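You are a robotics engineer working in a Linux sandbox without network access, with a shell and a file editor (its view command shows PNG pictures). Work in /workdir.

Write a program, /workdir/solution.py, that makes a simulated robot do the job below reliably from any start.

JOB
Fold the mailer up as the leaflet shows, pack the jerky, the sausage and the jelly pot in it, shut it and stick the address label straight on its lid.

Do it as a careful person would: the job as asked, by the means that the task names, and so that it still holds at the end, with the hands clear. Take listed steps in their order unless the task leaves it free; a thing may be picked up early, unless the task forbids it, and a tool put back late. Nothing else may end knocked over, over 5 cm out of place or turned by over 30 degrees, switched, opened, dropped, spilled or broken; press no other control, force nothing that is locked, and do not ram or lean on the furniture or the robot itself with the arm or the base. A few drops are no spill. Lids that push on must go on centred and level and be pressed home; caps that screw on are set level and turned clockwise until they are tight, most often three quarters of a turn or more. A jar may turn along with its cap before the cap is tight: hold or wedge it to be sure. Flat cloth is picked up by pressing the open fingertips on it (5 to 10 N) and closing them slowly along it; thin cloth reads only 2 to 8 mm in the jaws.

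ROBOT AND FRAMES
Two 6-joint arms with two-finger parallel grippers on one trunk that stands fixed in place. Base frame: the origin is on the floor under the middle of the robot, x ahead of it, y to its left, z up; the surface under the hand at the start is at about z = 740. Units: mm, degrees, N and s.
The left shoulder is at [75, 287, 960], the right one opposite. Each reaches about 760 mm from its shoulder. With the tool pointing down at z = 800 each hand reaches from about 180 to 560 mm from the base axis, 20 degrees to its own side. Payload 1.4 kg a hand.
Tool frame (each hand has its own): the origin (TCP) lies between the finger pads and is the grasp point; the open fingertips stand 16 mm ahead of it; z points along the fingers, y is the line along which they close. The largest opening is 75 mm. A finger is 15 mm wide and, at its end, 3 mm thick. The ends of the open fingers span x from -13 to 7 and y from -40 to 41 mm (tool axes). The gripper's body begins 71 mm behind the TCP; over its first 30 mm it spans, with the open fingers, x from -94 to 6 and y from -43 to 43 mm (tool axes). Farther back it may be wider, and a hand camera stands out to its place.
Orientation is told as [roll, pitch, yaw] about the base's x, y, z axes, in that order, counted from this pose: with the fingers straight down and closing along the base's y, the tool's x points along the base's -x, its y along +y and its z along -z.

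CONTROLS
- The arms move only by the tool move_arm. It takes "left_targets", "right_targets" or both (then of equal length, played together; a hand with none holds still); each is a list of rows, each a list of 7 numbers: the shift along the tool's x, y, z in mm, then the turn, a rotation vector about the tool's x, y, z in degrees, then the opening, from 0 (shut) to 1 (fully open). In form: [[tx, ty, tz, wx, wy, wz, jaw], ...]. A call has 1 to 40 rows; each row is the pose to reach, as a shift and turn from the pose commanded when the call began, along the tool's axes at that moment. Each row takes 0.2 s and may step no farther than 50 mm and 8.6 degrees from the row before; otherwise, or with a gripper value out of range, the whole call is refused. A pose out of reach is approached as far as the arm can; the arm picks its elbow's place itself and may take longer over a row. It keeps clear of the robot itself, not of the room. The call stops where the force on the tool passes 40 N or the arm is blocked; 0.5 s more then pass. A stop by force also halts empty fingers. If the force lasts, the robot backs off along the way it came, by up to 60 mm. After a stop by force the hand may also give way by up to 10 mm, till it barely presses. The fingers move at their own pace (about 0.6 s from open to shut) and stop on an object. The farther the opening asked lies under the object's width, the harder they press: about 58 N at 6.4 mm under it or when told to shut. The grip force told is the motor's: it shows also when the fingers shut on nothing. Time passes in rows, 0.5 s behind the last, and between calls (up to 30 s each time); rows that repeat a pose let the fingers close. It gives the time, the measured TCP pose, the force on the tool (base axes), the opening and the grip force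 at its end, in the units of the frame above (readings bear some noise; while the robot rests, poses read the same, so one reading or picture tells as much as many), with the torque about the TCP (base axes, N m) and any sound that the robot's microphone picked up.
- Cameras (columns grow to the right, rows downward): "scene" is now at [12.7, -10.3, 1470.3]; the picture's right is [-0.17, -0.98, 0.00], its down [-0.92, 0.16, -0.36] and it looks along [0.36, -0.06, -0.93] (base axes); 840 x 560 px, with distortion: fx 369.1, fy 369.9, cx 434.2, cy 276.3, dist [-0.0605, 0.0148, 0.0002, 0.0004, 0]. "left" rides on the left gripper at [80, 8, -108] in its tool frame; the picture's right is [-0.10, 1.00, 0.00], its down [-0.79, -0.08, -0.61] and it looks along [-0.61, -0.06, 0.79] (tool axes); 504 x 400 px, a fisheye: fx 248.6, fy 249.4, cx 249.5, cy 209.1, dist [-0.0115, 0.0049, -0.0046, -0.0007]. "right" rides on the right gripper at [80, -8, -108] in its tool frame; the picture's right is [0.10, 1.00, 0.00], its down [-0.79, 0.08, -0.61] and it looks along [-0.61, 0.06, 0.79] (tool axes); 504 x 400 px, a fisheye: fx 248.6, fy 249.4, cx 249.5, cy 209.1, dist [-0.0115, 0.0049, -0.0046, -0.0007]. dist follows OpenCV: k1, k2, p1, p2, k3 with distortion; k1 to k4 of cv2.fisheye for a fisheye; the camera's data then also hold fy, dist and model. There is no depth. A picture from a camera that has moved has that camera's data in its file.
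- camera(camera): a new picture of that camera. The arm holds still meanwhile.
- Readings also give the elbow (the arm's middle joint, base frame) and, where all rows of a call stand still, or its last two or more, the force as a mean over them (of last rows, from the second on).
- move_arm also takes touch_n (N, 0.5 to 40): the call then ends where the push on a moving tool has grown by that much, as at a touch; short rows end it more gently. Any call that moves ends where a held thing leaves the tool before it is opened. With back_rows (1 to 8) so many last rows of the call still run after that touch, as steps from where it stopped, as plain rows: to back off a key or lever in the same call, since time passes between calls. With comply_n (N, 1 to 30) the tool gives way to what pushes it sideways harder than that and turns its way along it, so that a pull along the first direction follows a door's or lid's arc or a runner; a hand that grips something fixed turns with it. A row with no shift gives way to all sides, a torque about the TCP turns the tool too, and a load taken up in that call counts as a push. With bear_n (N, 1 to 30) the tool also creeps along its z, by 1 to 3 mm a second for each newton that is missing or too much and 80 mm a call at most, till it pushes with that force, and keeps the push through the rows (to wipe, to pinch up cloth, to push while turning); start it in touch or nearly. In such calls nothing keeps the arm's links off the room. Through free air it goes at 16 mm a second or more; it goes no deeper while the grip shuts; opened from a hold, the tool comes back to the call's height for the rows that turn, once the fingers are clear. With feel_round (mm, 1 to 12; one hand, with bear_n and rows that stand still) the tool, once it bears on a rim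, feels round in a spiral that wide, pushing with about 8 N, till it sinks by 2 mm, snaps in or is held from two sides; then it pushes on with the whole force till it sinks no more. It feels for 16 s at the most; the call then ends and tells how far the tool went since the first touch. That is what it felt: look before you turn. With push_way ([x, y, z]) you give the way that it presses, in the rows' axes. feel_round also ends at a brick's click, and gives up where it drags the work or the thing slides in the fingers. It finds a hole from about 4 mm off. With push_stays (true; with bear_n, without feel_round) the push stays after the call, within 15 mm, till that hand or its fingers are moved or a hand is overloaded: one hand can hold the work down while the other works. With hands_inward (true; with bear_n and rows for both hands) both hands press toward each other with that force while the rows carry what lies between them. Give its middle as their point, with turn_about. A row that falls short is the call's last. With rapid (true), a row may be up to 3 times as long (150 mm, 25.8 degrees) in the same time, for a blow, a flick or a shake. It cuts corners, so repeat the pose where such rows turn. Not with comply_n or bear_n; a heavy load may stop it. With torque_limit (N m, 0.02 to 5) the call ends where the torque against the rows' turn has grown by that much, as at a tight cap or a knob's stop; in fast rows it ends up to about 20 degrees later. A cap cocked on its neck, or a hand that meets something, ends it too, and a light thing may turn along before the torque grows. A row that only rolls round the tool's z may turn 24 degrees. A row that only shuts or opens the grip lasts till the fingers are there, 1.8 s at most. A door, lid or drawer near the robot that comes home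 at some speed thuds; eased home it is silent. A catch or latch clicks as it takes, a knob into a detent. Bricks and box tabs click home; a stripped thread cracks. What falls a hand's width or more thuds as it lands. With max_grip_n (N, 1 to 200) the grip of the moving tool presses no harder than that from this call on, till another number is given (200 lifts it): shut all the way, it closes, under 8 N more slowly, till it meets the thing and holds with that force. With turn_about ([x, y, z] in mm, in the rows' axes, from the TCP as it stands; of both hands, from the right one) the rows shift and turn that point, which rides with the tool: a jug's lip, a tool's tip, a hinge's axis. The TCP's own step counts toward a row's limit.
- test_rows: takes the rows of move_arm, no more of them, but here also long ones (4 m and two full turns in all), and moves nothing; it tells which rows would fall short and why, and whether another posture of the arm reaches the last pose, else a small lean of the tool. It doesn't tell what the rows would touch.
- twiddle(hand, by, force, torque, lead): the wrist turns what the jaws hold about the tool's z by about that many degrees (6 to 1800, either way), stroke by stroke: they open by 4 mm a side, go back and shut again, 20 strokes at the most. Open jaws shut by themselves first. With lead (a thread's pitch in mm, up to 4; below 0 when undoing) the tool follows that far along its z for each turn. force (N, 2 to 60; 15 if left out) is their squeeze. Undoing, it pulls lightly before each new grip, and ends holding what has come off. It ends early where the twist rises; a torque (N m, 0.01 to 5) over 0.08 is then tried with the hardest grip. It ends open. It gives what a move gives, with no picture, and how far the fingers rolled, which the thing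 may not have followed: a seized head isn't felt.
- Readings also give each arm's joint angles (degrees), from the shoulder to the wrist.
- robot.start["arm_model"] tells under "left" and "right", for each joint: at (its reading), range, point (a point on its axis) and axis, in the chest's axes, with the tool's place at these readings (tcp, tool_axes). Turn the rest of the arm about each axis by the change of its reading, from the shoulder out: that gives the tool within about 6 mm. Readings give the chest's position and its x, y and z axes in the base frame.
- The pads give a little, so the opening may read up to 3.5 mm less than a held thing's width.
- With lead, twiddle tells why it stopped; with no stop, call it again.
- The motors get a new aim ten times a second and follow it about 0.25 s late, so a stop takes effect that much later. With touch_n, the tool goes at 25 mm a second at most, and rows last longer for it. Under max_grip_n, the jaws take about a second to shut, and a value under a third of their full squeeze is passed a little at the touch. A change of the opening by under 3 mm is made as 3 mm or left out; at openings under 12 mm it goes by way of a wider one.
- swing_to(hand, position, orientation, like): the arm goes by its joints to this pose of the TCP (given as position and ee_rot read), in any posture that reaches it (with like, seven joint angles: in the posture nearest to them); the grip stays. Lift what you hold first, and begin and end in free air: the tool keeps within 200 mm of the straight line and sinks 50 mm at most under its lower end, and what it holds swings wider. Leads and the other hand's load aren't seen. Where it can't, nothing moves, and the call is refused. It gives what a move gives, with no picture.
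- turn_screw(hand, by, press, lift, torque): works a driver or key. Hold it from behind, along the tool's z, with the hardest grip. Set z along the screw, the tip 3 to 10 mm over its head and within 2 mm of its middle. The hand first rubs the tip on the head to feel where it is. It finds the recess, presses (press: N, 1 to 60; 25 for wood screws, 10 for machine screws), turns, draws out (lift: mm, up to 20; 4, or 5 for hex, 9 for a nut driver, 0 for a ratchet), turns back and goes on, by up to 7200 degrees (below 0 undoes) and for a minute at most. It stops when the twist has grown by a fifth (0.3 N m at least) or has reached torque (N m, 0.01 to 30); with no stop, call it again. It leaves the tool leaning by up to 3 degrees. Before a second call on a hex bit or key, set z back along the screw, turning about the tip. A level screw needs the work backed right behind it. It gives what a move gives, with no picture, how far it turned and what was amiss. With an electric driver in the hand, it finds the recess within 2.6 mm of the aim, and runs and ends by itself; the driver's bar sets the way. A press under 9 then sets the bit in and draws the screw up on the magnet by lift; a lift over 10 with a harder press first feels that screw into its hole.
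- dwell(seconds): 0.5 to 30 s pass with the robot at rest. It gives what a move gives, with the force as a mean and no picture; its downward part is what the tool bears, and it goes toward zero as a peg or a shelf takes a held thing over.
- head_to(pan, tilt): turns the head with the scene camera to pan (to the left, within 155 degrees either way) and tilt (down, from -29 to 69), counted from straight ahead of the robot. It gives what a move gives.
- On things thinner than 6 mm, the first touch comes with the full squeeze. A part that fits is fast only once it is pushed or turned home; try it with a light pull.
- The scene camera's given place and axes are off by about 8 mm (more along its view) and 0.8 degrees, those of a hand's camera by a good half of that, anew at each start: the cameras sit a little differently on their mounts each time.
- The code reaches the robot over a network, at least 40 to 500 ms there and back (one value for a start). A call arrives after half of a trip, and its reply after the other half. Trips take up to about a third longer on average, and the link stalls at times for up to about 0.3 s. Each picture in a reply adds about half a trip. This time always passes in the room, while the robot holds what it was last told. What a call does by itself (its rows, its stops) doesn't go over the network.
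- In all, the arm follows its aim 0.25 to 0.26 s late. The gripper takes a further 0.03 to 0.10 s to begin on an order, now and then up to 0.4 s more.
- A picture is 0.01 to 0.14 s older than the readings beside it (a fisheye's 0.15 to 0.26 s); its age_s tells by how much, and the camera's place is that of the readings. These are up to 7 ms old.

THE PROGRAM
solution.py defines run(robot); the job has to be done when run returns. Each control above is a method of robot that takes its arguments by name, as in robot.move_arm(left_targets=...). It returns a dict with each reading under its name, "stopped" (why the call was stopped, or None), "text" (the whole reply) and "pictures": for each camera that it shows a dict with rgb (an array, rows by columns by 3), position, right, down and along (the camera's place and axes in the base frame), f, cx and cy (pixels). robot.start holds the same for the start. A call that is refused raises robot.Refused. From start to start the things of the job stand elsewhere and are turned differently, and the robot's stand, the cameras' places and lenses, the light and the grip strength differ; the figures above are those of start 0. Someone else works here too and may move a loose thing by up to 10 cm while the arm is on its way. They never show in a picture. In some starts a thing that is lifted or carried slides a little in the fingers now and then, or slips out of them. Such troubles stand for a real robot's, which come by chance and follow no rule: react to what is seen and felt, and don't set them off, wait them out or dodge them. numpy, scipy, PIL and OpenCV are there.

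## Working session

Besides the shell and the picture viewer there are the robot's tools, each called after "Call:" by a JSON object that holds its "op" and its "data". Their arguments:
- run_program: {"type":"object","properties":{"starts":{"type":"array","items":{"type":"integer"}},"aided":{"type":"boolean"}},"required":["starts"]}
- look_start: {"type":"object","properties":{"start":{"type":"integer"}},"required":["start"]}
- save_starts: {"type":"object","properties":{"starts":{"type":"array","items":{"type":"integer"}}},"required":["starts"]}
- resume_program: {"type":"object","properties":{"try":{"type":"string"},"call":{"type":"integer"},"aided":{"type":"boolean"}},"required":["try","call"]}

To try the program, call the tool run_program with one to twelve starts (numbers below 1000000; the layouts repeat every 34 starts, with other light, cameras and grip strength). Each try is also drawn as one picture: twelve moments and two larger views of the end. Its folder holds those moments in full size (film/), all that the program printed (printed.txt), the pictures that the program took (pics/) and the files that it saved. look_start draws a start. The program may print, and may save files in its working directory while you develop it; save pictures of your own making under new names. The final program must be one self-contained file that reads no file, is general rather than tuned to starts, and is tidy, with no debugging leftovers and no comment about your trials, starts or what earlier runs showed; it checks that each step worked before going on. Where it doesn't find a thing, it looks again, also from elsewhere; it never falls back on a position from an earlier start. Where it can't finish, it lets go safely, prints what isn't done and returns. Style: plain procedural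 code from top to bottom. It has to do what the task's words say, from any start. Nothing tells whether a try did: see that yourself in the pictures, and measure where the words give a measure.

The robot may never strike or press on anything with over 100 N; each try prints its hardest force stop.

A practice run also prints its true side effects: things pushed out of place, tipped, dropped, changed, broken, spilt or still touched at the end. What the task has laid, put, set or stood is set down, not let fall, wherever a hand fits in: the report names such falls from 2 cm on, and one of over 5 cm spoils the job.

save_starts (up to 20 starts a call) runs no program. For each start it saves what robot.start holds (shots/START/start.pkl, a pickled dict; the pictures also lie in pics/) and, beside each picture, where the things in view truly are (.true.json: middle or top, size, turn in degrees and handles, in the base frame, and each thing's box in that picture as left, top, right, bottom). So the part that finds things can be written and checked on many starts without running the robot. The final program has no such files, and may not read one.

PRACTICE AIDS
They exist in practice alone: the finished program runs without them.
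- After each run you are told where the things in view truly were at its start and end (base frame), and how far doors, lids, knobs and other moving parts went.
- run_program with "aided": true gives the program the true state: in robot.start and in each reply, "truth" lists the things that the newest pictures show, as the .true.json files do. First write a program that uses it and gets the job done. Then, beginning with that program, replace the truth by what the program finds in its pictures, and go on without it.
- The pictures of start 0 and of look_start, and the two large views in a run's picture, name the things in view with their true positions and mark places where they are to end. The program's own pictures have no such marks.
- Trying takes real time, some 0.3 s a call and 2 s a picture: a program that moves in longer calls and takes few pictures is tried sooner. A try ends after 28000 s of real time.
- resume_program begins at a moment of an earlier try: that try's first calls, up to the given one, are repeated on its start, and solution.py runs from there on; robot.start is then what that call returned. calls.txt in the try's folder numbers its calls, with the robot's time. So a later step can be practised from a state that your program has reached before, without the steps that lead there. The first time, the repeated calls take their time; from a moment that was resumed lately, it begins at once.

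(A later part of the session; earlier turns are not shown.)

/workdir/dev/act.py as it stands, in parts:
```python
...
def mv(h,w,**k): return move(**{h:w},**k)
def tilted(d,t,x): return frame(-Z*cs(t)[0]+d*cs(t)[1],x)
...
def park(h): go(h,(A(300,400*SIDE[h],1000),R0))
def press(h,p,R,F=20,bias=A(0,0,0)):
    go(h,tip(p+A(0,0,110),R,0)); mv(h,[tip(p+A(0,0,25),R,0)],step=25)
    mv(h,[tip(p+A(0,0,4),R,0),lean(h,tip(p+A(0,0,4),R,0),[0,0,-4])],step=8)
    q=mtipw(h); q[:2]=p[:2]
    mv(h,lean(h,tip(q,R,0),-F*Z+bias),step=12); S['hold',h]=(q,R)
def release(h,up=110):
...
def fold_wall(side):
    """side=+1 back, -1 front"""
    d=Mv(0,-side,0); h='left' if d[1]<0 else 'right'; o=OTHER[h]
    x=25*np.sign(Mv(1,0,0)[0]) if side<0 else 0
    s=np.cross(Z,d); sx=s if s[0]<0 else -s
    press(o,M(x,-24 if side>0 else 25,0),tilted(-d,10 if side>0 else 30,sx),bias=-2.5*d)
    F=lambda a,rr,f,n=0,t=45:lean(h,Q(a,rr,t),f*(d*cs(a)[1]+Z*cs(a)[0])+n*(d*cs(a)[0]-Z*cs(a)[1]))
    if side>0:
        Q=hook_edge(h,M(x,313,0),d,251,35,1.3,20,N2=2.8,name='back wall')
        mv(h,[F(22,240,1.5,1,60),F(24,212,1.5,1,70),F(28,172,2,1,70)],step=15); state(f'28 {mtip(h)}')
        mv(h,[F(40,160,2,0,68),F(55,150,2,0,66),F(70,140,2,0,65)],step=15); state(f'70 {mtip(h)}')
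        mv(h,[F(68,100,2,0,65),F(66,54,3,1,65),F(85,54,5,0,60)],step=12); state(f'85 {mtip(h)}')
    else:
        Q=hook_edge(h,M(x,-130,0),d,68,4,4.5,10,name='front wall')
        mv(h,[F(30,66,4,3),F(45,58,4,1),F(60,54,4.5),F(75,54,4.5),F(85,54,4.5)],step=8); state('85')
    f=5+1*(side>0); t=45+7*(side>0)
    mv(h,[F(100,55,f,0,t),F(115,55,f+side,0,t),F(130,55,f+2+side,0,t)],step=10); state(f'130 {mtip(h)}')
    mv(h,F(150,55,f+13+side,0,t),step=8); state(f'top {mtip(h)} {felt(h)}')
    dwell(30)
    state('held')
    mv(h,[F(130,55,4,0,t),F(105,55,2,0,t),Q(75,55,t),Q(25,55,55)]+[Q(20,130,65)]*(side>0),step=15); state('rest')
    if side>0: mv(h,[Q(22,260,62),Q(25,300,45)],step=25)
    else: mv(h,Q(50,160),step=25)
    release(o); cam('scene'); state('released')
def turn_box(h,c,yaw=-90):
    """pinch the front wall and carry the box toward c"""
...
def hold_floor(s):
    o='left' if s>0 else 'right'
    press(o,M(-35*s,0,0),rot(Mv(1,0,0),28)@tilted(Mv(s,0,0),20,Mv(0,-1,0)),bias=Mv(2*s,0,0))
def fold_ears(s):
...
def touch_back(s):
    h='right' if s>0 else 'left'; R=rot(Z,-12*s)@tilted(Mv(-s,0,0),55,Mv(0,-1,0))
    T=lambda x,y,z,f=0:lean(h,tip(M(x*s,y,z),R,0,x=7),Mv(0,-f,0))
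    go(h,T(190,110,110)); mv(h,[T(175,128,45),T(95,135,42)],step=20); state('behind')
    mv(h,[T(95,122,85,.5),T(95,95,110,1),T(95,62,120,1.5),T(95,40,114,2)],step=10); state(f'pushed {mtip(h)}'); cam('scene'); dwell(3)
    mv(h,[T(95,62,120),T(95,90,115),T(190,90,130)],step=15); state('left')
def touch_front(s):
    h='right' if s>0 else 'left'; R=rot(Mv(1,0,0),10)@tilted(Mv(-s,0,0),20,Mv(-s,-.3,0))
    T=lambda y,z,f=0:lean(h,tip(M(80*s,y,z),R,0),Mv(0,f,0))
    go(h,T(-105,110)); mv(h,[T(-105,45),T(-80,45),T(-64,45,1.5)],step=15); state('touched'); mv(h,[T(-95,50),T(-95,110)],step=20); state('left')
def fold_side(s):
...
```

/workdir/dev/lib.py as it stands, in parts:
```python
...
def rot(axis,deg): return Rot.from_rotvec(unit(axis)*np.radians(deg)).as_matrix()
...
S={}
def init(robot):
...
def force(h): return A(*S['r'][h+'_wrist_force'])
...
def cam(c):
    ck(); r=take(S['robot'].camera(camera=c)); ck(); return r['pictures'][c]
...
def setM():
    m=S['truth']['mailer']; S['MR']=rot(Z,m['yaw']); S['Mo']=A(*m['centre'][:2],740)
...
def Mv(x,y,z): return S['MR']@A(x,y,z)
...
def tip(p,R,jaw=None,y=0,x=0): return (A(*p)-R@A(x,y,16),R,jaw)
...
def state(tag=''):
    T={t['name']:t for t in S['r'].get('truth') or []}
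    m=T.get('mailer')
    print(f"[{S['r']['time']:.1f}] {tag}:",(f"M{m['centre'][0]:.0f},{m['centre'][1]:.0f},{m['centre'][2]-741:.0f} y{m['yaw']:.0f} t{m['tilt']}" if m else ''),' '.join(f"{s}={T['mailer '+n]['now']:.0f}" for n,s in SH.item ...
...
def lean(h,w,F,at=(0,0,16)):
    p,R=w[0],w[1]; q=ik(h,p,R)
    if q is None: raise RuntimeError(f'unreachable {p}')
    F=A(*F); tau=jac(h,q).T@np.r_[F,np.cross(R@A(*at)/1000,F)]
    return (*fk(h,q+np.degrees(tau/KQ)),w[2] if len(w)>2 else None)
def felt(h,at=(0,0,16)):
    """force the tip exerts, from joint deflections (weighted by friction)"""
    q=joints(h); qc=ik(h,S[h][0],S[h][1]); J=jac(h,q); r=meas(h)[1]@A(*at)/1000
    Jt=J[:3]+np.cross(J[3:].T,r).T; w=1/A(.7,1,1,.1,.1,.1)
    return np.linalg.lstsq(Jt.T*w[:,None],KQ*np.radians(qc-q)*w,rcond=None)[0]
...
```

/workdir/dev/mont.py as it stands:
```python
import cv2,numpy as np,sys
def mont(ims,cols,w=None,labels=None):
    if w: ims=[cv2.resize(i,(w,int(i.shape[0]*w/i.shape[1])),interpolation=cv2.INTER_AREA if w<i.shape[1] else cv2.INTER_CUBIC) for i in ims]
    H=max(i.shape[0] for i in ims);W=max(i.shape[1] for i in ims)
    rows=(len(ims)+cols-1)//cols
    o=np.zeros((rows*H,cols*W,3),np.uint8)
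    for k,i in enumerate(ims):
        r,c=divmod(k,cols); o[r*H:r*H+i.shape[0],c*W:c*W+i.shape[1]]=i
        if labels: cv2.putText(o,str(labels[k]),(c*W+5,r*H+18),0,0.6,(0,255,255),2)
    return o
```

```bash
cd /workdir && cat dev/lib.py && cat dev/v.py
```

```text
import numpy as np, cv2, time, pickle, json
from scipy.spatial.transform import Rotation as Rot, Slerp
np.set_printoptions(precision=1,suppress=True,linewidth=200)
R0=np.diag([-1.,1,-1])
def A(*x): return np.array(x,float)
def unit(v): v=np.asarray(v,float); return v/np.linalg.norm(v)
def rpy2R(r): return Rot.from_euler('xyz',r,degrees=True).as_matrix()@R0
def R2rpy(R): return Rot.from_matrix(R@R0).as_euler('xyz',degrees=True)
def rot(axis,deg): return Rot.from_rotvec(unit(axis)*np.radians(deg)).as_matrix()
X,Y,Z=np.eye(3)
def frame(z,x):
    z=unit(z); x=unit(np.asarray(x,float)-z*np.dot(x,z)); return np.column_stack([x,np.cross(z,x),z])
LIM=A([-148,173],[-88,118],[2,175],[-88,88],[2,178],[-118,118])
def chain(hand,q):
    s=1 if hand=='left' else -1
    R=rot(Z,-s*q[0]); o=A(60,300*s,960); sh=o+R@A(20,0,0)
    R=R@rot(Y,q[1]); el=sh+R@A(0,0,264)
    R=R@rot(Y,q[2]-90); w=el+R@A(245,0,60)
    R=R@rot(Y,q[3]-90); c=w+R@A(0,0,-74)
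    R=R@rot(X,s*(q[4]-90))@rot(Z,s*q[5]); p=c+R@A(-44,0,-166.3)
    return sh,el,w,c,p,R@R0
def fk(hand,q): return chain(hand,q)[4:]
def ik(hand,p,R):
    s=1 if hand=='left' else -1
    c=p-R@A(44,0,166.3); d=c-A(60,300*s,960); az=np.degrees(np.arctan2(d[1],d[0]))
    M=rot(Z,-az)@R@R0
    b=np.degrees(np.arcsin(np.clip(-M[1,2],-1,1))); a=np.degrees(np.arctan2(M[0,2],M[2,2])); g=np.degrees(np.arctan2(M[1,0],M[1,1]))
    w=A(np.hypot(d[0],d[1])-20,0,d[2])+rot(Y,a)@A(0,0,74)
    L=np.linalg.norm(w); l2=np.hypot(245,60)
    cs=(L*L-264**2-l2*l2)/(2*264*l2)
    if abs(cs)>1: return None
    bend=np.arccos(cs); q2=np.degrees(np.arctan2(w[0],w[2])-np.arctan2(l2*np.sin(bend),264+l2*np.cos(bend)))
    q3=np.degrees(bend)+np.degrees(np.arctan2(60,245))
    return A(-s*az,q2,q3,(a-q2-q3+180+180)%360-180,90+s*b,s*g)
def margin(hand,p,R):
    q=ik(hand,p,R)
    if q is None: return -99
    m=np.minimum(q-LIM[:,0],LIM[:,1]-q); return min(m.min(),q[2]-14)
S={}
def init(robot):
    S['robot']=robot; take(robot.start)
    for h in('left','right'):
        S[h]=list(meas(h))+[min(1,S['r'][h+'_finger_gap']/75)]
    if robot.start['time']>0:
        import glob,os
        key=lambda f:A(*map(float,os.path.basename(f)[:-4].split('_')))
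        dist=lambda f:np.abs((key(f)-key(ckname()))*[2,1,1]).sum()-1e-5*(os.path.getmtime(f)-time.time())
        f=min(glob.glob('/workdir/dev/ck/*.pkl'),key=dist); print('checkpoint',os.path.basename(f),os.path.basename(ckname()))
        if dist(f)<25: T=S.get('truth',{}); S.update(pickle.load(open(f,'rb'))); S.setdefault('truth',{}).update(T)
def ckname():
    r=S['r']; return '/workdir/dev/ck/%.1f_%.0f_%.0f.pkl'%(r['time'],sum(r['left_position']),sum(r['right_position']))
def ck():
    try: pickle.dump({k:v for k,v in S.items() if k not in('robot','r')},open(ckname(),'wb'))
    except OSError as e: print('ck',e)
def take(r):
    if 'left_position' in r: S['r']=r
    if r.get('truth'):
        S.setdefault('truth',{}).update({t['name']:t for t in r['truth']})
    return r
def meas(h): return A(*S['r'][h+'_position']),rpy2R(S['r'][h+'_ee_rot'])
def joints(h): return np.delete(S['r'][h+'_joint angles'],2)
def force(h): return A(*S['r'][h+'_wrist_force'])
def rep(tag='',hs=('left','right')):
    r=S['r']; print(f"[{r['time']:.1f}] {tag}",*[f"{h[0]}: p{meas(h)[0]} e{meas(h)[0]-S[h][0]} F{force(h)} g{r[h+'_finger_gap']}/{r[h+'_gripper_force']}" for h in hs], r['stopped'] or '', r.get('sound',''))
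def swing(h,p,R):
    q=ik(h,A(*p),R)
    r=take(S['robot'].swing_to(hand=h,position=[float(x) for x in p],orientation=[float(x) for x in R2rpy(R)],**({} if q is None else {'like':[float(x) for x in np.insert(q,2,0)]})))
    S[h][0],S[h][1]=A(*p),R
    if r['stopped']: print('swing stopped',r['stopped']); S[h][0],S[h][1]=meas(h)
    return r
def move(left=None,right=None,step=30,turn=8,**kw):
    """each: list of (p,R,jaw) with None = keep"""
    W={h:w for h,w in(('left',left),('right',right)) if w is not None}
    for h in W:
        if isinstance(W[h],tuple): W[h]=[W[h]]
    n=max(len(w) for w in W.values()); rows={h:[] for h in W}; cur={h:list(S[h]) for h in W}
    for i in range(n):
        nxt={}
        for h in W:
            w=W[h][i] if i<len(W[h]) else ()
            w=list(w)+[None]*(3-len(w)); nxt[h]=[c if x is None else x for c,x in zip(cur[h],w)]; nxt[h][0]=A(*nxt[h][0])
        rv={h:Rot.from_matrix(cur[h][1].T@nxt[h][1]).as_rotvec() for h in W}
        k=max(max(1,int(np.ceil(np.linalg.norm(nxt[h][0]-cur[h][0])/step-1e-6)),int(np.ceil(np.degrees(np.linalg.norm(rv[h]))/turn-1e-6))) for h in W)
        for h in W:
            for j in range(1,k+1):
                f=j/k; rows[h].append((cur[h][0]*(1-f)+nxt[h][0]*f,cur[h][1]@Rot.from_rotvec(rv[h]*f).as_matrix(),cur[h][2]*(1-f)+nxt[h][2]*f))
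        cur=nxt
    N=len(next(iter(rows.values())))
    for a in range(0,N,40):
        args={}
        for h in W:
            p0,Rc,_=S[h]
            args[h+'_targets']=[[*map(float,Rc.T@(p-p0)),*map(float,Rot.from_matrix(Rc.T@R).as_rotvec(degrees=True)),float(np.clip(j,0,1))] for p,R,j in rows[h][a:a+40]]
        ck(); r=take(S['robot'].move_arm(**args,**kw))
        for h in W: S[h]=list(rows[h][a:a+40][-1])
        extra=[k for k in r if not any(k.endswith(e) for e in('_position','_ee_rot','_wrist_force','_moment','_finger_gap','_gripper_force','mean force','joint angles','_elbow',"z of")) and k not in('stops so far','stopped','text','time','truth','pictures','chest position','chest axes','head pan, tilt')]
        for k in extra: print('   *',k,r[k])
        if r['stopped'] or any('out of reach' in k for k in r):
            print('   stopped:',r['stopped'])
            if not r['stopped'] and not S.get('tolerant'): raise RuntimeError('short')
            for h in W: S[h][0],S[h][1]=meas(h)
            break
    return r
def cam(c):
    ck(); r=take(S['robot'].camera(camera=c)); ck(); return r['pictures'][c]
def camR(c): return np.array([c['right'],c['down'],c['along']],float)
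def Kof(c): return np.array([[c['f'],0,c['cx']],[0,c['fy'],c['cy']],[0,0,1.]])
def project(c,P):
    P=np.asarray(P,float); Q=(P.reshape(-1,3)-c['position'])@camR(c).T; d=c['dist']
    if c['model']=='fisheye':
        r=np.hypot(Q[:,0],Q[:,1])+1e-9; t=np.arctan2(r,Q[:,2]); t2=t*t
        k=t*(1+t2*(d[0]+t2*(d[1]+t2*(d[2]+t2*d[3]))))/r; x,y=Q[:,0]*k,Q[:,1]*k
    else:
        a,b=Q[:,0]/Q[:,2],Q[:,1]/Q[:,2]; r2=a*a+b*b; k=1+r2*(d[0]+r2*(d[1]+r2*d[4]))
        x=a*k+2*d[2]*a*b+d[3]*(r2+2*a*a); y=b*k+d[2]*(r2+2*b*b)+2*d[3]*a*b
    return np.stack([c['f']*x+c['cx'],c['fy']*y+c['cy']],-1).reshape(P.shape[:-1]+(2,))
def rays(c,uv):
    uv=np.asarray(uv,float).reshape(-1,1,2)
    if c['model']=='fisheye':
        x=(uv[:,0]-[c['cx'],c['cy']])/[c['f'],c['fy']]; td=np.hypot(*x.T)+1e-9; t=td.copy(); d=c['dist']
        for _ in range(8): t2=t*t; t=td/(1+t2*(d[0]+t2*(d[1]+t2*(d[2]+t2*d[3]))))
        v=np.column_stack([x*(np.sin(t)/td)[:,None],np.cos(t)])
    else:
        n=cv2.undistortPoints(uv,Kof(c),np.array(c['dist'],float))[:,0]; v=np.column_stack([n,np.ones(len(n))]); v/=np.linalg.norm(v,axis=1)[:,None]
    return v@camR(c)
def onplane(c,uv,z):
    v=rays(c,uv); return np.array(c['position'])+v*((z-c['position'][2])/v[:,2])[:,None]
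def load(path):
    c=json.load(open(path.replace('.png','.json'))); c={k:(np.array(v) if isinstance(v,list) else v) for k,v in c.items()}
    c['rgb']=cv2.imread(path)[:,:,::-1].copy(); return c
def warp(c,o,ex,ey,w,h,s=1):
    u,v=np.meshgrid(np.arange(int(w*s))/s,np.arange(int(h*s))/s)
    uv=project(c,A(*o)+u[...,None]*A(*ex)+v[...,None]*A(*ey)).astype(np.float32)
    return cv2.remap(c['rgb'],uv[...,0],uv[...,1],cv2.INTER_CUBIC)
def lookpose(hand,eye,target,xdir):
    """tool pose that puts the hand camera at eye, looking at target"""
    s=1 if hand=='left' else -1
    C=frame(A(-.61,-.06*s,.79),A(-.1*s,1,0)); al=unit(A(*target)-A(*eye)); dn=unit(A(*xdir)-al*np.dot(xdir,al))
    R=frame(al,np.cross(dn,al))@C.T
    return A(*eye)-R@A(80,8*s,-108),R
def setM():
    m=S['truth']['mailer']; S['MR']=rot(Z,m['yaw']); S['Mo']=A(*m['centre'][:2],740)
def M(x,y,z): return S['Mo']+S['MR']@A(x,y,z)
def Mv(x,y,z): return S['MR']@A(x,y,z)
def inM(p): return S['MR'].T@(A(*p)-S['Mo'])
def tip(p,R,jaw=None,y=0,x=0): return (A(*p)-R@A(x,y,16),R,jaw)
def mtip(h,y=0): p,R=meas(h); return inM(p+R@A(0,y,16))
SH={'front wall':'F','back wall':'B','left front ear':'lfe','right front ear':'rfe','left back ear':'lbe','right back ear':'rbe','left outer wall':'Lo','left wall top':'Lt','left inner wall':'Li','right outer wall':'Ro','right wall top':'Rt','right inner wall':'Ri','lid':'lid','left lid wing':'lw','right lid wing':'rw','tuck flap':'tf'}
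def state(tag=''):
    T={t['name']:t for t in S['r'].get('truth') or []}
    m=T.get('mailer')
    print(f"[{S['r']['time']:.1f}] {tag}:",(f"M{m['centre'][0]:.0f},{m['centre'][1]:.0f},{m['centre'][2]-741:.0f} y{m['yaw']:.0f} t{m['tilt']}" if m else ''),' '.join(f"{s}={T['mailer '+n]['now']:.0f}" for n,s in SH.items() if 'mailer '+n in T and abs(T['mailer '+n]['now'])>1.5))
def dwell(s=.5): return take(S['robot'].dwell(seconds=s))
def ang(n):
    for t in S['r'].get('truth') or []:
        if t['name']=='mailer '+n: return t['now']
def cs(a): return np.cos(np.radians(a)),np.sin(np.radians(a))
def jac(h,q):
    p,R=fk(h,q); J=np.zeros((6,6))
    for i in range(6):
        d=np.zeros(6);d[i]=.01;p2,R2=fk(h,q+d)
        J[:3,i]=(p2-p)/1000/np.radians(.01); J[3:,i]=Rot.from_matrix(R2@R.T).as_rotvec()/np.radians(.01)
    return J
def jrep(h):
    q=joints(h); qc=ik(h,S[h][0],S[h][1]); w=np.r_[force(h),S['r'][h+'_moment']]
    with open('jlog.txt','a') as f: print(h,*qc,*q,*w,file=f)
    return qc-q,jac(h,q).T@w
KQ=A(80,80,80,10,10,10)
def lean(h,w,F,at=(0,0,16)):
    p,R=w[0],w[1]; q=ik(h,p,R)
    if q is None: raise RuntimeError(f'unreachable {p}')
    F=A(*F); tau=jac(h,q).T@np.r_[F,np.cross(R@A(*at)/1000,F)]
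    return (*fk(h,q+np.degrees(tau/KQ)),w[2] if len(w)>2 else None)
def felt(h,at=(0,0,16)):
    """force the tip exerts, from joint deflections (weighted by friction)"""
    q=joints(h); qc=ik(h,S[h][0],S[h][1]); J=jac(h,q); r=meas(h)[1]@A(*at)/1000
    Jt=J[:3]+np.cross(J[3:].T,r).T; w=1/A(.7,1,1,.1,.1,.1)
    return np.linalg.lstsq(Jt.T*w[:,None],KQ*np.radians(qc-q)*w,rcond=None)[0]
def hold(h,p,R,F=20):
    swing(h,*tip(p+A(0,0,60),R)[:2]); move(**{h:[tip(p+A(0,0,20),R,0),tip(p+A(0,0,4),R,0),lean(h,tip(p+A(0,0,4),R,0),[0,0,-F])]},step=12)
def best(h,cands,pts):
    return max(cands,key=lambda R:min(margin(h,*tip(p,R)[:2]) for p in pts))
#!/usr/bin/env python3
"""v.py [run] [-c cam] [-n last n] [-s start idx] [-w width] [-k cols] [--crop x0,y0,x1,y1 (scene)]"""
import sys,glob,argparse,os;sys.path.insert(0,'/workdir/dev')
from mont import *
a=argparse.ArgumentParser();a.add_argument('run',nargs='?');a.add_argument('-c',default='');a.add_argument('-n',type=int,default=6);a.add_argument('-w',type=int,default=600);a.add_argument('-k',type=int,default=3);a.add_argument('--crop',default='220,90,640,400');a.add_argument('-i');a.add_argument('-o',default='a');a.add_argument('-f',action='store_true')
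a=a.parse_args()
ds=sorted(glob.glob('/workdir/runs/*'),key=lambda d:(int(os.path.basename(d).split('_')[0]),d))
d=[x for x in ds if os.path.basename(x).startswith(a.run)][-1] if a.run else ds[-1]
fs=sorted(glob.glob(d+('/film/*' if a.f else f'/pics/*{a.c}')+'.png'),key=lambda f:int(os.path.basename(f).split('_')[0]))
print(d,' '.join(os.path.basename(f)[:-4].replace('scene','s').replace('left','l').replace('right','r').replace('_','') for f in fs[-60:]))
if a.i: ids=[int(x) for x in a.i.split(',')]; fs=[f for f in fs if int(os.path.basename(f).split('_')[0]) in ids]
else: fs=fs[-a.n:]
x0,y0,x1,y1=map(int,a.crop.split(','))
ims=[]
for f in fs:
    im=cv2.imread(f)
    im=im[y0:y1,x0:x1] if im.shape[1]>600 else im[::-1,::-1]
    g=np.log(.45)/np.log(np.clip(np.median(im)/255,.1,.8)); ims.append((255*(im/255.)**min(1,g)).astype(np.uint8))
cv2.imwrite(f'/workdir/dev/{a.o}.png',mont(ims,min(a.k,len(ims)),a.w,[os.path.basename(f)[:-4] for f in fs]))
```

Call:
{"op": "run_program", "data": {"starts": [4], "aided": true}}

```text
start 4: the program ran to its end; ended at 387 s after 147 calls; force stops 1, the hardest at 40 N; side effects: parcel box front is still touched; picture: runs/044_start4/film.png
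truly, at the start (base frame, mm): mailer middle [367.0, 103.0, 741.0], turned -165.0 degrees; jerky middle [301.0, 339.0, 750.0], turned 35.0 degrees; mailer inside top [368.0, 99.0, 743.0], turned -165.0 degrees; sausage middle [457.0, 437.0, 758.0], turned 39.0 degrees; jelly pot middle [333.0, 439.0, 759.0], turned 72.0 degrees; address label middle [386.0, -324.0, 815.0], turned -109.0 degrees; label feeder middle [425.0, -337.0, 777.0], turned -109.0 degrees; mailer front wall middle [343.0, 195.0, 741.0], turned to 0.0 degrees (shut 90.0, open 0.0); mailer left front ear middle [465.0, 226.0, 741.0], turned to -0.0 degrees (shut 90.0, open 0.0); mailer right front ear middle [223.0, 163.0, 741.0], turned to -0.0 degrees (shut 90.0, open 0.0); mailer tuck flap middle [438.0, -169.0, 741.0], turned to -0.0 degrees (shut 90.0, open 0.0); mailer right lid wing middle [304.0, -111.0, 741.0], turned to 0.0 degrees (shut 90.0, open 0.0); mailer left outer wall middle [499.0, 137.0, 741.0], turned to 0.0 degrees (shut 90.0, open 0.0); mailer right outer wall middle [236.0, 69.0, 741.0], turned to -0.0 degrees (shut 90.0, open 0.0); mailer left wall top middle [535.0, 146.0, 741.0], turned to 0.0 degrees (shut 90.0, open 0.0); mailer right wall top middle [200.0, 59.0, 741.0], turned to -0.0 degrees (shut 90.0, open 0.0)
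truly, at the end (base frame, mm): mailer middle [368.0, 151.0, 742.0], turned -88.0 degrees; jerky middle [264.0, 363.0, 750.0], turned 69.0 degrees; mailer inside top [372.0, 151.0, 743.0], turned -88.0 degrees; sausage middle [457.0, 438.0, 758.0], turned 38.0 degrees; jelly pot middle [333.0, 439.0, 759.0], turned 72.0 degrees; address label middle [386.0, -324.0, 815.0], turned -109.0 degrees; mailer front wall middle [295.0, 148.0, 774.0], turned to 70.4 degrees (shut 90.0, open 0.0); mailer right front ear middle [295.0, 24.0, 771.0], turned to -11.5 degrees (shut 90.0, open 0.0); mailer left front ear middle [286.0, 272.0, 771.0], turned to -11.3 degrees (shut 90.0, open 0.0); mailer right outer wall middle [373.0, 16.0, 742.0], turned to 0.6 degrees (shut 90.0, open 0.0); mailer right wall top middle [375.0, -22.0, 742.0], turned to 0.2 degrees (shut 90.0, open 0.0); mailer left outer wall middle [363.0, 286.0, 742.0], turned to 0.0 degrees (shut 90.0, open 0.0); mailer right inner wall middle [376.0, -60.0, 743.0], turned to 0.1 degrees (shut 90.0, open 0.0); mailer back wall middle [464.0, 155.0, 742.0], turned to -0.0 degrees (shut 90.0, open 0.0); mailer right back ear middle [468.0, 30.0, 742.0], turned to 0.1 degrees (shut 90.0, open 0.0); mailer left wall top middle [361.0, 324.0, 742.0], turned to -0.0 degrees (shut 90.0, open 0.0)
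truly, parts that move: mailer front wall turns from 90 (shut) to 0 (open) degrees: 0 at the start, 0 to 147 on the way, 70.4 at the end; mailer left front ear turns from 90 (shut) to 0 (open) degrees: -0 at the start, -27.9 to -0 on the way, -11.3 at the end; mailer right front ear turns from 90 (shut) to 0 (open) degrees: -0 at the start, -27.9 to -0 on the way, -11.5 at the end; mailer tuck flap turns from 90 (shut) to 0 (open) degrees: -0 at the start, -0 to 1 on the way, 0.2 at the end; mailer right lid wing turns from 90 (shut) to 0 (open) degrees: 0 at the start, 0 to 0.1 on the way, 0.1 at the end; mailer left outer wall turns from 90 (shut) to 0 (open) degrees: 0 at the start, 0 to 2 on the way, 0 at the end; mailer right outer wall turns from 90 (shut) to 0 (open) degrees: -0 at the start, -0 to 0.7 on the way, 0.6 at the end; mailer left wall top turns from 90 (shut) to 0 (open) degrees: 0 at the start, 0 to 0.3 on the way, -0 at the end
=69 lfe=-11 rfe=-12
[291.6] ear rest: M371,139,1 y-87 t0 F=70 lfe=-11 rfe=-12
[297.5] behind: M371,139,1 y-87 t0 F=70 lfe=-11 rfe=-12
[301.4] pushed [ 96.8  34.4 108.6]: M371,139,1 y-87 t0 F=70 lfe=-11 rfe=-12
[308.2] left: M371,139,1 y-87 t0 F=70 lfe=-11 rfe=-12
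   * right hand out of reach, approached as far as the arm can row 15 (row 15: joint 6 at its end (1 is at the shoulder); short by 5.0 mm and 2.0 degrees)
   stopped: None
   * right hand out of reach, approached as far as the arm can row 1 (row 1: joint 6 at its end (1 is at the shoulder); short by 7.0 mm and 1.0 degrees)
   stopped: None
[312.7] touched: M371,139,1 y-87 t0 F=70 lfe=-11 rfe=-12
   * right hand out of reach, approached as far as the arm can row 1 (row 1: joint 6 at its end (1 is at the shoulder); short by 15.0 mm and 2.0 degrees)
   stopped: None
[313.5] left: M371,139,1 y-87 t0 F=70 lfe=-11 rfe=-12
u0,z0 [-2.5 -0.1] {'right outer wall': 0.5}
[333.3] 8 [ 9.5 29.3]: M369,149,1 y-88 t0 F=70 lfe=-11 rfe=-12
[335.2] 20 r=137 a=24 f=[-0.5  1.2]: M369,149,1 y-88 t0 F=70 lfe=-11 rfe=-12
u0,z0 [-4.2 -0.1] {'right outer wall': 0.7}
[343.5] 8 [ 7.8 28.4]: M369,149,1 y-88 t0 F=70 lfe=-11 rfe=-12
[345.3] 20 r=137 a=24 f=[-0.3  0.9]: M369,149,1 y-88 t0 F=70 lfe=-11 rfe=-12
u0,z0 [-3.  -0.1] {'right outer wall': 0.6}
[353.7] 8 [ 9.4 28.7]: M369,150,1 y-88 t0 F=70 lfe=-11 rfe=-12
[355.5] 20 r=138 a=24 f=[0.  0.7]: M369,150,1 y-88 t0 F=70 lfe=-11 rfe=-12
u0,z0 [-1.6 -0.1] {'right outer wall': 0.7}
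[364.0] 8 [10.8 29. ]: M369,151,1 y-88 t0 F=70 lfe=-11 rfe=-12
[365.8] 20 r=137 a=24 f=[-0.9  1.2]: M369,151,1 y-88 t0 F=70 lfe=-11 rfe=-12
[371.9] 60 [160.3  -7.9 103.1]: M368,151,1 y-88 t0 F=70 lfe=-11 rfe=-12
[373.7] 90 [105.  -10.4 120.4]: M368,151,1 y-88 t0 F=70 lfe=-11 rfe=-12
shift 0.8862863281766806
[375.9] open [124.3   2.5 105. ]: M368,151,1 y-88 t0 F=70 lfe=-11 rfe=-12
[377.8] 135 [98.4 -9.6 85.8]: M368,151,1 y-88 t0 F=70 lfe=-11 rfe=-12
[379.6] 185 [100.9 -19.6  53. ]: M368,151,1 y-88 t0 F=70 lfe=-11 rfe=-12
[381.6] 225 [ 97.8 -14.   29.3]: M368,151,1 y-88 t0 F=70 lfe=-11 rfe=-12
[383.0] 255 [101.8 -11.5  16.1]: M368,151,1 y-88 t0 F=70 lfe=-11 rfe=-12
[383.0]  r: p[358.3  36.9 770.7] e[-1.3 -0.6 -3.7] F[ 4.3  7.3 -2.7] g23.1/0.0  
[383.9] squeezed [100.9  -9.8  13.5]: M368,151,1 y-88 t0 F=70 lfe=-11 rfe=-12
[383.9]  r: p[359.8  37.5 768. ] e[-1.6 -2.5 -6.5] F[ 2.2  3.9 -0.6] g0.0/38.0  
[385.3] open: M368,151,1 y-88 t0 F=70 lfe=-11 rfe=-12
[386.9] up: M368,151,1 y-88 t0 F=70 lfe=-11 rfe=-12
```

```bash
cd /workdir && head -60 runs/044_start4/printed.txt | cut -c1-200; cat runs/044_start4/calls.txt | head -70 | cut -c1-140
```

```text
u0,z0 [ 3.7 -1.1] {'front wall': 1.3}
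[29.9] 8 [ 6.1 11.5]: M367,103,1 y-165 t0 F=16
[31.1] 20 r=66 a=21 f=[5.1 3.7]: M367,103,1 y-165 t0 F=25
[34.0] 85: M367,103,0 y-165 t0 F=86
[35.8] 130 [-25.6 -24.   42.8]: M367,103,0 y-165 t0 F=125
[37.6] top [-24.7 -11.9  27.4] [  1.8  -6.9 -13.7]: M367,103,0 y-165 t0 F=144 lfe=-17 rfe=-17
[68.3] held: M367,103,0 y-165 t0 F=147 lfe=-28 rfe=-28
[71.3] rest: M367,103,0 y-165 t0 F=88 lfe=-13 rfe=-13
[75.8] released: M367,103,0 y-165 t0 F=88 lfe=-13 rfe=-13
[75.8] : M367,103,0 y-165 t0 F=88 lfe=-13 rfe=-13
   * stopped in row 2 (left hand) the force on the tool passed its limit at 40 N (the readings are from after the stop); the commanded pose is now the measured one
   stopped: stopped in row 2 (left hand): the force on the tool passed its limit at 40 N (the readings are from after the stop); the commanded pose is now the measured one
u0,z0 [ 3.4 -0.3] {'tuck flap': 0.6}
[103.1] 8 [20.5 45.8]: M363,122,1 y-166 t0 F=79 lfe=-13 rfe=-13
[105.5] 20 r=241 a=23 f=[-0.   0.6]: M363,122,1 y-166 t0 F=79 lfe=-13 rfe=-13
u0,z0 [12.3 -0.3] {'tuck flap': 0.3}
[114.4] 8 [29.3 46.1]: M360,131,1 y-166 t0 F=79 lfe=-13 rfe=-13
[116.8] 20 r=241 a=23 f=[0.3 0.6]: M360,131,1 y-166 t0 F=79 lfe=-13 rfe=-13
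u0,z0 [16.5 -0.3] {}
[125.8] 8 [32.8 47.3]: M359,136,1 y-166 t0 F=79 lfe=-13 rfe=-13
[128.2] 20 r=240 a=23 f=[-0.2  0.8]: M359,136,1 y-166 t0 F=79 lfe=-13 rfe=-13
u0,z0 [25.5 -0.3] {}
[137.1] 8 [42.7 47.2]: M358,137,1 y-166 t0 F=79 lfe=-13 rfe=-13
[139.6] 20 r=241 a=23 f=[0.2 0.8]: M358,137,1 y-166 t0 F=79 lfe=-13 rfe=-13
[145.9] 28 [ -0.  185.1  84.2]: M358,137,0 y-166 t0 F=79 lfe=-13 rfe=-13
[148.4] 70 [  0.3  82.6 135.1]: M358,137,0 y-166 t0 F=79 lfe=-13 rfe=-13
[151.2] 85 [ 5.5 31.5 63.1]: M358,137,0 y-166 t0 F=79 lfe=-13 rfe=-13
[153.2] 130 [11.6 -4.7 28.5]: M358,137,0 y-166 t0 F=79 lfe=-13 rfe=-13
[155.7] top [ 17.2 -10.7   1. ] [-1.   4.1 -9.9]: M358,137,0 y-166 t0 F=79 lfe=-13 rfe=-13
[186.3] held: M358,137,0 y-166 t0 F=79 lfe=-13 rfe=-13
[191.1] rest: M358,137,0 y-166 t0 F=79 lfe=-13 rfe=-13
[196.0] released: M358,137,1 y-166 t0 F=79 lfe=-13 rfe=-13
[196.0] : M358,137,1 y-166 t0 F=79 lfe=-13 rfe=-13
turn 76.0 11
[204.8] pinched l: p[318.7 182.1 821.2] e[ 9.9 -7.6 27.2] F[ 3.2 -1.5  0.1] g1.7/51.1  
[204.8] : M361,126,1 y-165 t0 F=85 lfe=-13 rfe=-13
[207.4] turned: M381,94,4 y-104 t2 F=89 lfe=-13 rfe=-13 Lo=2
[215.1] : M381,94,1 y-104 t0 F=88 lfe=-13
turn 14.0 13
[224.0] pinched r: p[313.4  76.2 795.9] e[2.  0.9 1.9] F[-0.2  0.8  0.8] g2.3/31.8  
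[224.0] : M378,95,0 y-104 t0 F=89 lfe=-13 rfe=-13
[227.1] turned: M381,99,1 y-91 t0 F=89 lfe=-13 rfe=-13
[234.2] : M381,99,1 y-91 t0 F=88 lfe=-13
[250.7] ear0: M367,100,1 y-93 t0 F=75 lfe=-13
[252.5] ear20 [127.7  46.2  21.3]: M367,100,1 y-93 t0 F=75 lfe=-13 rfe=-13
[254.0] ear70 [104.8  38.   30.8]: M366,100,1 y-93 t0 F=75 lfe=-13 rfe=-13
[256.1] ear150 [69.4 68.6 28.5]: M366,100,1 y-93 t0 F=75 lfe=-13 rfe=-13
[268.4] ear rest: M366,100,1 y-93 t0 F=75 lfe=-13 rfe=-13
[273.9] ear0: M372,132,1 y-89 t0 F=67 lfe=-12 rfe=-12
[275.9] ear20 [125.8 -26.1  30.4]: M373,138,1 y-87 t0 F=69 lfe=-11 rfe=-12
[277.4] ear70 [106.  -20.2  24.8]: M373,138,1 y-87 t0 F=69 lfe=-11 rfe=-12
[279.4] ear150 [ 70.  -50.7  17.5]: M372,139,1 y-87 t0 F=69 lfe=-11 rfe=-12
[291.6] ear rest: M371,139,1 y-87 t0 F=70 lfe=-11 rfe=-12
[297.5] behind: M371,139,1 y-87 t0 F=70 lfe=-11 rfe=-12
[301.4] pushed [ 96.8  34.4 108.6]: M371,139,1 y-87 t0 F=70 lfe=-11 rfe=-12
[308.2] left: M371,139,1 y-87 t0 F=70 lfe=-11 rfe=-12
   * right hand out of reach, approached as far as the arm can row 15 (row 15: joint 6 at its end (1 is at the shoulder); short by 5.0 mm and 2.0 degrees)
   stopped: None
   * right hand out of reach, approached as far as the arm can row 1 (row 1: joint 6 at its end (1 is at the shoulder); short by 7.0 mm and 1.0 degrees)
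   stopped: None
1 1.4 s move_arm
2 2.6 s move_arm
3 2.7 s camera
4 8.1 s move_arm
5 9.5 s move_arm
6 11.3 s move_arm
7 13.4 s move_arm
8 16.6 s move_arm
9 17.8 s move_arm
10 19.0 s move_arm
11 21.3 s move_arm
12 23.1 s move_arm
13 24.3 s move_arm
14 27.1 s move_arm
15 29.9 s move_arm
16 31.1 s move_arm
17 34.0 s move_arm
18 35.8 s move_arm
19 37.6 s move_arm
20 68.3 s dwell
21 71.3 s move_arm
22 72.9 s move_arm
23 75.8 s move_arm
24 75.8 s camera
25 78.3 s move_arm
26 79.8 s move_arm
27 81.4 s move_arm
28 82.6 s move_arm
29 85.9 s move_arm
30 87.1 s move_arm
31 88.5 s move_arm
32 90.8 s move_arm
33 94.6 s move_arm
34 95.6 s move_arm
35 99.8 s move_arm
36 103.1 s move_arm
37 105.5 s move_arm
38 108.3 s move_arm
39 111.2 s move_arm
40 114.4 s move_arm
41 116.8 s move_arm
42 119.8 s move_arm
43 122.6 s move_arm
44 125.8 s move_arm
45 128.2 s move_arm
46 131.1 s move_arm
47 133.9 s move_arm
48 137.1 s move_arm
49 139.6 s move_arm
50 142.5 s move_arm
51 145.9 s move_arm
52 148.4 s move_arm
53 151.2 s move_arm
54 153.2 s move_arm
55 155.7 s move_arm
56 186.3 s dwell
57 191.1 s move_arm
58 193.6 s move_arm
59 196.0 s move_arm
60 196.1 s camera
61 198.9 s move_arm
62 200.7 s move_arm
63 202.1 s move_arm
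64 204.8 s move_arm
65 207.4 s move_arm
66 208.7 s move_arm
67 209.9 s move_arm
68 215.1 s move_arm
69 215.2 s camera
70 220.0 s move_arm
```

```bash
cd /workdir && python3 - <<'E'
import re
s=open('dev/act.py').read()
s=s.replace("""    mv(h,lean(h,tip(q,R,0),-F*Z+bias),step=12); S['hold',h]=(q,R)""","""    for F in(F,F-4,F-7):
        r=mv(h,lean(h,tip(q,R,0),-F*Z+bias),step=6); print('press',F,felt(h),force(h))
        if not r['stopped']: break
    S['hold',h]=(q,R)""")
s=s.replace("mv(h,[Q(22,260,62),Q(25,300,45)],step=25)","mv(h,[Q(22,260,62),Q(25,290,52)],step=25)")
s=s.replace("R=rot(Mv(1,0,0),10)@tilted(Mv(-s,0,0),20,Mv(-s,-.3,0))\n    T=lambda y,z,f=0","R=rot(Mv(1,0,0),10)@tilted(Mv(-s,0,0),20,Mv(-s,-.7,0))\n    T=lambda y,z,f=0")
open('dev/act.py','w').write(s)
E
cat > solution.py <<'E'
import sys; sys.path.insert(0,'/workdir/dev')
from act import *
def run(robot):
    init(robot); S['tolerant']=1
    cam('scene'); setM()
    fold_wall(1); setM(); state(); park('right')
    turn_box('left',(385,100)); park('left'); cam('scene'); setM(); state()
    turn_box('right',(385,100)); park('right'); cam('scene'); setM(); state()
    hold_floor(1); cam('scene'); setM(); fold_ears(1); cam('scene'); touch_back(1); touch_front(1); cam('scene'); setM(); fold_side(1)
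E
```

```text
(no output)
```

Call:
{"op": "resume_program", "data": {"try": "runs/044_start4", "call": 24, "aided": true}}

```text
start 4: the program ran to its end; ended at 321 s after 98 calls; force stops 0; side effects: parcel box is still touched; picture: runs/045_start4/film.png
truly, at the start (base frame, mm): mailer middle [367.0, 103.0, 741.0], turned -165.0 degrees; jerky middle [301.0, 339.0, 750.0], turned 35.0 degrees; mailer inside top [368.0, 99.0, 743.0], turned -165.0 degrees; sausage middle [457.0, 437.0, 758.0], turned 39.0 degrees; jelly pot middle [333.0, 439.0, 759.0], turned 72.0 degrees; address label middle [386.0, -324.0, 815.0], turned -109.0 degrees; label feeder middle [425.0, -337.0, 777.0], turned -109.0 degrees; mailer front wall middle [343.0, 195.0, 741.0], turned to 0.0 degrees (shut 90.0, open 0.0); mailer left front ear middle [465.0, 226.0, 741.0], turned to -0.0 degrees (shut 90.0, open 0.0); mailer right front ear middle [223.0, 163.0, 741.0], turned to -0.0 degrees (shut 90.0, open 0.0); mailer tuck flap middle [438.0, -169.0, 741.0], turned to -0.0 degrees (shut 90.0, open 0.0); mailer right lid wing middle [304.0, -111.0, 741.0], turned to 0.0 degrees (shut 90.0, open 0.0); mailer left outer wall middle [499.0, 137.0, 741.0], turned to 0.0 degrees (shut 90.0, open 0.0); mailer right outer wall middle [236.0, 69.0, 741.0], turned to -0.0 degrees (shut 90.0, open 0.0); mailer left wall top middle [535.0, 146.0, 741.0], turned to 0.0 degrees (shut 90.0, open 0.0); mailer right wall top middle [200.0, 59.0, 741.0], turned to -0.0 degrees (shut 90.0, open 0.0)
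truly, at the end (base frame, mm): mailer middle [383.0, 105.0, 741.0], turned -89.0 degrees; jerky middle [267.0, 336.0, 750.0], turned 38.0 degrees; mailer inside top [387.0, 105.0, 743.0], turned -89.0 degrees; sausage middle [457.0, 437.0, 758.0], turned 39.0 degrees; jelly pot middle [333.0, 439.0, 759.0], turned 72.0 degrees; address label middle [387.0, -324.0, 815.0], turned -109.0 degrees; mailer right wall top middle [384.0, 7.0, 812.0], turned to 69.3 degrees (shut 90.0, open 0.0); mailer front wall middle [320.0, 104.0, 776.0], turned to 87.5 degrees (shut 90.0, open 0.0); mailer right inner wall middle [384.0, 11.0, 779.0], turned to 109.4 degrees (shut 90.0, open 0.0); mailer right outer wall middle [384.0, 4.0, 776.0], turned to 89.9 degrees (shut 90.0, open 0.0); mailer right front ear middle [349.0, 7.0, 776.0], turned to 89.6 degrees (shut 90.0, open 0.0); mailer back wall middle [449.0, 106.0, 776.0], turned to 83.2 degrees (shut 90.0, open 0.0); mailer left outer wall middle [381.0, 240.0, 742.0], turned to 0.1 degrees (shut 90.0, open 0.0); mailer right back ear middle [422.0, 8.0, 778.0], turned to 89.6 degrees (shut 90.0, open 0.0); mailer left front ear middle [312.0, 228.0, 774.0], turned to -13.3 degrees (shut 90.0, open 0.0); mailer right lid wing middle [475.0, -6.0, 868.0], turned to 29.9 degrees (shut 90.0, open 0.0)
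truly, parts that move: mailer front wall turns from 90 (shut) to 0 (open) degrees: 0 at the start, 0 to 147 on the way, 87.5 at the end; mailer left front ear turns from 90 (shut) to 0 (open) degrees: -0 at the start, -27.9 to -0 on the way, -13.3 at the end; mailer right front ear turns from 90 (shut) to 0 (open) degrees: -0 at the start, -27.9 to 154.3 on the way, 89.6 at the end; mailer tuck flap turns from 90 (shut) to 0 (open) degrees: -0 at the start, -1.4 to 4.9 on the way, -1.4 at the end; mailer right lid wing turns from 90 (shut) to 0 (open) degrees: 0 at the start, 0 to 56.2 on the way, 29.9 at the end; mailer left outer wall turns from 90 (shut) to 0 (open) degrees: 0 at the start, 0 to 0.1 on the way, 0.1 at the end; mailer right outer wall turns from 90 (shut) to 0 (open) degrees: -0 at the start, -0 to 90.4 on the way, 89.9 at the end; mailer left wall top turns from 90 (shut) to 0 (open) degrees: 0 at the start, 0 to 0.1 on the way, 0.1 at the end

[221.4] ear150 [74.6 59.2 20.1]: M382,103,0 y-90 t0 F=88 B=71 lfe=-13 rfe=-13 lbe=-15 rbe=164
[233.7] ear rest: M382,103,0 y-90 t0 F=88 B=71 lfe=-13 lbe=-15 rbe=97
[239.0] ear0: M382,103,0 y-90 t0 F=88 B=71 lfe=-13 rfe=-11 lbe=-15
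[241.0] ear20 [136.4 -38.8  19.8]: M382,103,0 y-90 t0 F=89 B=71 lfe=-13 rfe=33 lbe=-15 rbe=97
[242.4] ear70 [115.6 -25.9  20. ]: M382,103,0 y-90 t0 F=90 B=71 lfe=-13 rfe=73 lbe=-15 rbe=97
[244.5] ear150 [ 75.9 -45.6  14.8]: M382,103,0 y-90 t0 F=78 B=71 lfe=-13 rfe=154 lbe=-15 rbe=97
[256.8] ear rest: M382,103,0 y-90 t0 F=78 B=71 lfe=-13 rfe=92 lbe=-15
[262.4] behind: M383,103,0 y-90 t0 F=78 B=71 lfe=-13 lbe=-15 rbe=97 lid=-29
[266.3] pushed [107.2  51.5 101. ]: M383,104,0 y-89 t0 F=78 B=92 lfe=-13 rfe=92 lbe=-15 rbe=97 lid=-18 rw=56
[273.1] left: M383,105,0 y-89 t0 F=78 B=83 lfe=-13 rfe=92 lbe=-15 rbe=97 lid=-24 rw=30
[278.8] touched: M383,105,0 y-89 t0 F=92 B=82 lfe=-13 rfe=92 lbe=-15 rbe=97
[280.6] left: M383,105,0 y-89 t0 F=88 B=82 lfe=-13 rfe=92 lbe=-15 rbe=97 lid=-24
u0,z0 [ 1.3 -0.2] {'right inner wall': 0.9, 'right wall top': 0.7}
[299.8] 8 [ 7.  27.5]: M383,105,0 y-89 t0 F=88 B=82 lfe=-13 rfe=92 lbe=-15 Ro=8 Rt=4 Ri=4
[301.6] 20 r=141 a=23 f=[2.1 0.3]: M383,105,0 y-89 t0 F=88 B=82 lfe=-13 rfe=92 lbe=-15 Ro=15 Rt=8 Ri=7
[303.8] 60 [163.1  -5.5 103.3]: M383,105,0 y-89 t0 F=88 B=82 lfe=-13 rfe=92 lbe=-15 Ro=54 Rt=9 Ri=8 rw=30
[305.7] 90 [107.3  -8.4 120.2]: M383,105,0 y-89 t0 F=88 B=82 lfe=-13 rfe=92 rbe=97 Ro=83 Rt=7 Ri=6 rw=30
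shift -1.9665903689335806
[307.9] open [124.1   2.8 106.2]: M383,105,0 y-89 t0 F=88 B=82 lfe=-13 rfe=92 rbe=97 Ro=88 Rt=6 Ri=5 rw=30
[309.7] 135 [97.5 -4.6 92.6]: M383,104,0 y-89 t0 F=88 B=82 lfe=-13 rfe=92 rbe=97 Ro=90 Rt=33 Ri=14 rw=30
[311.6] 185 [ 88.9 -11.7  67. ]: M383,104,0 y-89 t0 F=88 B=83 lfe=-13 rfe=92 lbe=-15 rbe=97 Ro=90 Rt=81 Ri=18
[313.6] 225 [87.9 -8.8 39.9]: M383,104,0 y-89 t0 F=88 B=83 lfe=-13 rfe=92 lbe=-15 rbe=89 Ro=88 Rt=84 Ri=53
[315.2] 255 [96.5 -6.6 29.9]: M383,105,0 y-89 t0 F=88 B=84 lfe=-13 rfe=92 lbe=-15 rbe=92 Ro=90 Rt=87 Ri=77
[315.2]  r: p[371.2   8.7 784.3] e[3.4 1.8 9.8] F[0.4 2.3 4.5] g21.4/3.7  
[316.6] squeezed [100.9  -7.6  30. ]: M383,105,0 y-89 t0 F=88 B=83 lfe=-13 rfe=90 lbe=-15 rbe=90 Ro=90 Rt=71 Ri=109
[316.6]  r: p[370.4   4.1 784.5] e[ 0.5 -5.1 10. ] F[-1.7 -0.7  6.3] g8.6/50.7  
[318.9] open: M383,105,0 y-89 t0 F=88 B=83 lfe=-13 rfe=90 lbe=-15 rbe=90 Ro=90 Rt=69 Ri=109
[320.5] up: M383,105,0 y-89 t0 F=88 B=83 lfe=-13 rfe=90 rbe=90 Ro=90 Rt=69 Ri=109 rw=30
```

```bash
cd /workdir && head -40 runs/045_start4/printed.txt | cut -c1-170; python3 dev/v.py -n 6 --crop 270,130,560,340; grep -n -i "click\|sound" -r runs/045_start4/*.txt | head
```

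```text
checkpoint 75.8_1490_1340.pkl 75.8_1490_1340.pkl
press 20 [  0.6  -2.4 -18.8] [-2.5  2.  17.4]
u0,z0 [ 0.6 -0.1] {'tuck flap': 0.8}
[104.4] 8 [ 7.4 40. ]: M367,103,0 y-165 t0 F=81 B=4 lfe=-13 rfe=-13 lid=6 tf=2
[106.8] 20 r=247 a=21 f=[2.1 1. ]: M367,103,0 y-165 t0 F=81 B=11 lfe=-13 rfe=-13 lid=10 tf=3
[108.9] 28 [ -0.6 213.9  80.6]: M367,103,0 y-165 t0 F=81 B=19 lfe=-13 rfe=-13 lid=14 tf=5
[111.3] 70 [  0.6 112.6 130.2]: M367,103,0 y-165 t0 F=81 B=64 lfe=-13 rfe=-13 lid=9
[114.2] 85 [ 1.4 70.3 48.3]: M367,103,1 y-165 t0 F=81 B=80 lfe=-13 rfe=-13
[116.2] 130 [ 0.  36.6 43.2]: M367,103,0 y-165 t0 F=81 B=120 lfe=-13 rfe=-13 lid=-17
[118.7] top [ 0.2 22.3 27.7] [ -3.1  11.3 -17.7]: M367,103,0 y-165 t0 F=81 B=143 lfe=-13 rfe=-13 lbe=-17 rbe=-17 lid=-48
[149.4] held: M367,103,0 y-165 t0 F=80 B=148 lfe=-13 rfe=-13 lbe=-31 rbe=-31 lid=-53
[154.2] rest: M367,103,0 y-165 t0 F=80 B=81 lfe=-13 rfe=-13 lid=-28
   * right hand out of reach, approached as far as the arm can row 6 (row 6: joint 4 at its end (1 is at the shoulder); short by 11.0 mm and 0.0 degrees)
   stopped: None
[158.4] released: M367,103,0 y-165 t0 F=80 B=81 lfe=-13 rfe=-13 lid=-28
[158.4] : M367,103,0 y-165 t0 F=80 B=81 lfe=-13 rfe=-13 lid=-28
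turn 75.0 11
[167.9] pinched l: p[317.6 154.6 794.6] e[ 0.7 -0.2  0.6] F[-0.1  0.2  0.7] g2.3/31.4  
[167.9] : M368,107,1 y-164 t0 F=88 B=79 lfe=-13 rfe=-13 rbe=-15 lid=-28
[170.5] turned: M379,108,1 y-102 t0 F=91 B=71 lfe=-13 rfe=-13 rbe=-14 lid=-30
[178.0] : M379,108,1 y-102 t0 F=88 lfe=-13 lbe=-15 lid=-30
turn 12.0 13
[187.8] pinched r: p[310.8  84.8 794. ] e[ 0.7 -2.1  0. ] F[-1.9 -3.3  0.5] g2.3/31.9  
[187.8] : M375,109,1 y-102 t0 F=89 B=71 lfe=-13 rfe=-13 rbe=-14 lid=-30
[190.9] turned: M382,103,0 y-90 t0 F=89 B=72 lfe=-13 rfe=-13 rbe=-14 lid=-30
[198.1] : M382,103,1 y-90 t0 F=88 B=72 lfe=-13 lbe=-15 lid=-30
press 20 [ -0.3  -1.3 -18.7] [ 2.2  1.9 15.4]
[215.8] ear0: M382,103,0 y-90 t0 F=88 B=72 lfe=-13 lbe=-15 rbe=-12
[217.7] ear20 [131.7  52.8  17. ]: M382,103,0 y-90 t0 F=88 B=77 lfe=-13 lbe=-15 rbe=32
[219.2] ear70 [111.7  41.1  23.9]: M382,103,0 y-90 t0 F=88 B=77 lfe=-13 rfe=-13 rbe=71
[221.4] ear150 [74.6 59.2 20.1]: M382,103,0 y-90 t0 F=88 B=71 lfe=-13 rfe=-13 lbe=-15 rbe=164
[233.7] ear rest: M382,103,0 y-90 t0 F=88 B=71 lfe=-13 lbe=-15 rbe=97
[239.0] ear0: M382,103,0 y-90 t0 F=88 B=71 lfe=-13 rfe=-11 lbe=-15
[241.0] ear20 [136.4 -38.8  19.8]: M382,103,0 y-90 t0 F=89 B=71 lfe=-13 rfe=33 lbe=-15 rbe=97
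[242.4] ear70 [115.6 -25.9  20. ]: M382,103,0 y-90 t0 F=90 B=71 lfe=-13 rfe=73 lbe=-15 rbe=97
[244.5] ear150 [ 75.9 -45.6  14.8]: M382,103,0 y-90 t0 F=78 B=71 lfe=-13 rfe=154 lbe=-15 rbe=97
[256.8] ear rest: M382,103,0 y-90 t0 F=78 B=71 lfe=-13 rfe=92 lbe=-15
[262.4] behind: M383,103,0 y-90 t0 F=78 B=71 lfe=-13 lbe=-15 rbe=97 lid=-29
[266.3] pushed [107.2  51.5 101. ]: M383,104,0 y-89 t0 F=78 B=92 lfe=-13 rfe=92 lbe=-15 rbe=97 lid=-18 rw=56
[273.1] left: M383,105,0 y-89 t0 F=78 B=83 lfe=-13 rfe=92 lbe=-15 rbe=97 lid=-24 rw=30
/workdir/runs/045_start4 033s 034s 066s 077s 087s 093s 113s 117s 124s 137s 141s 143s 146s 147r 150s
```

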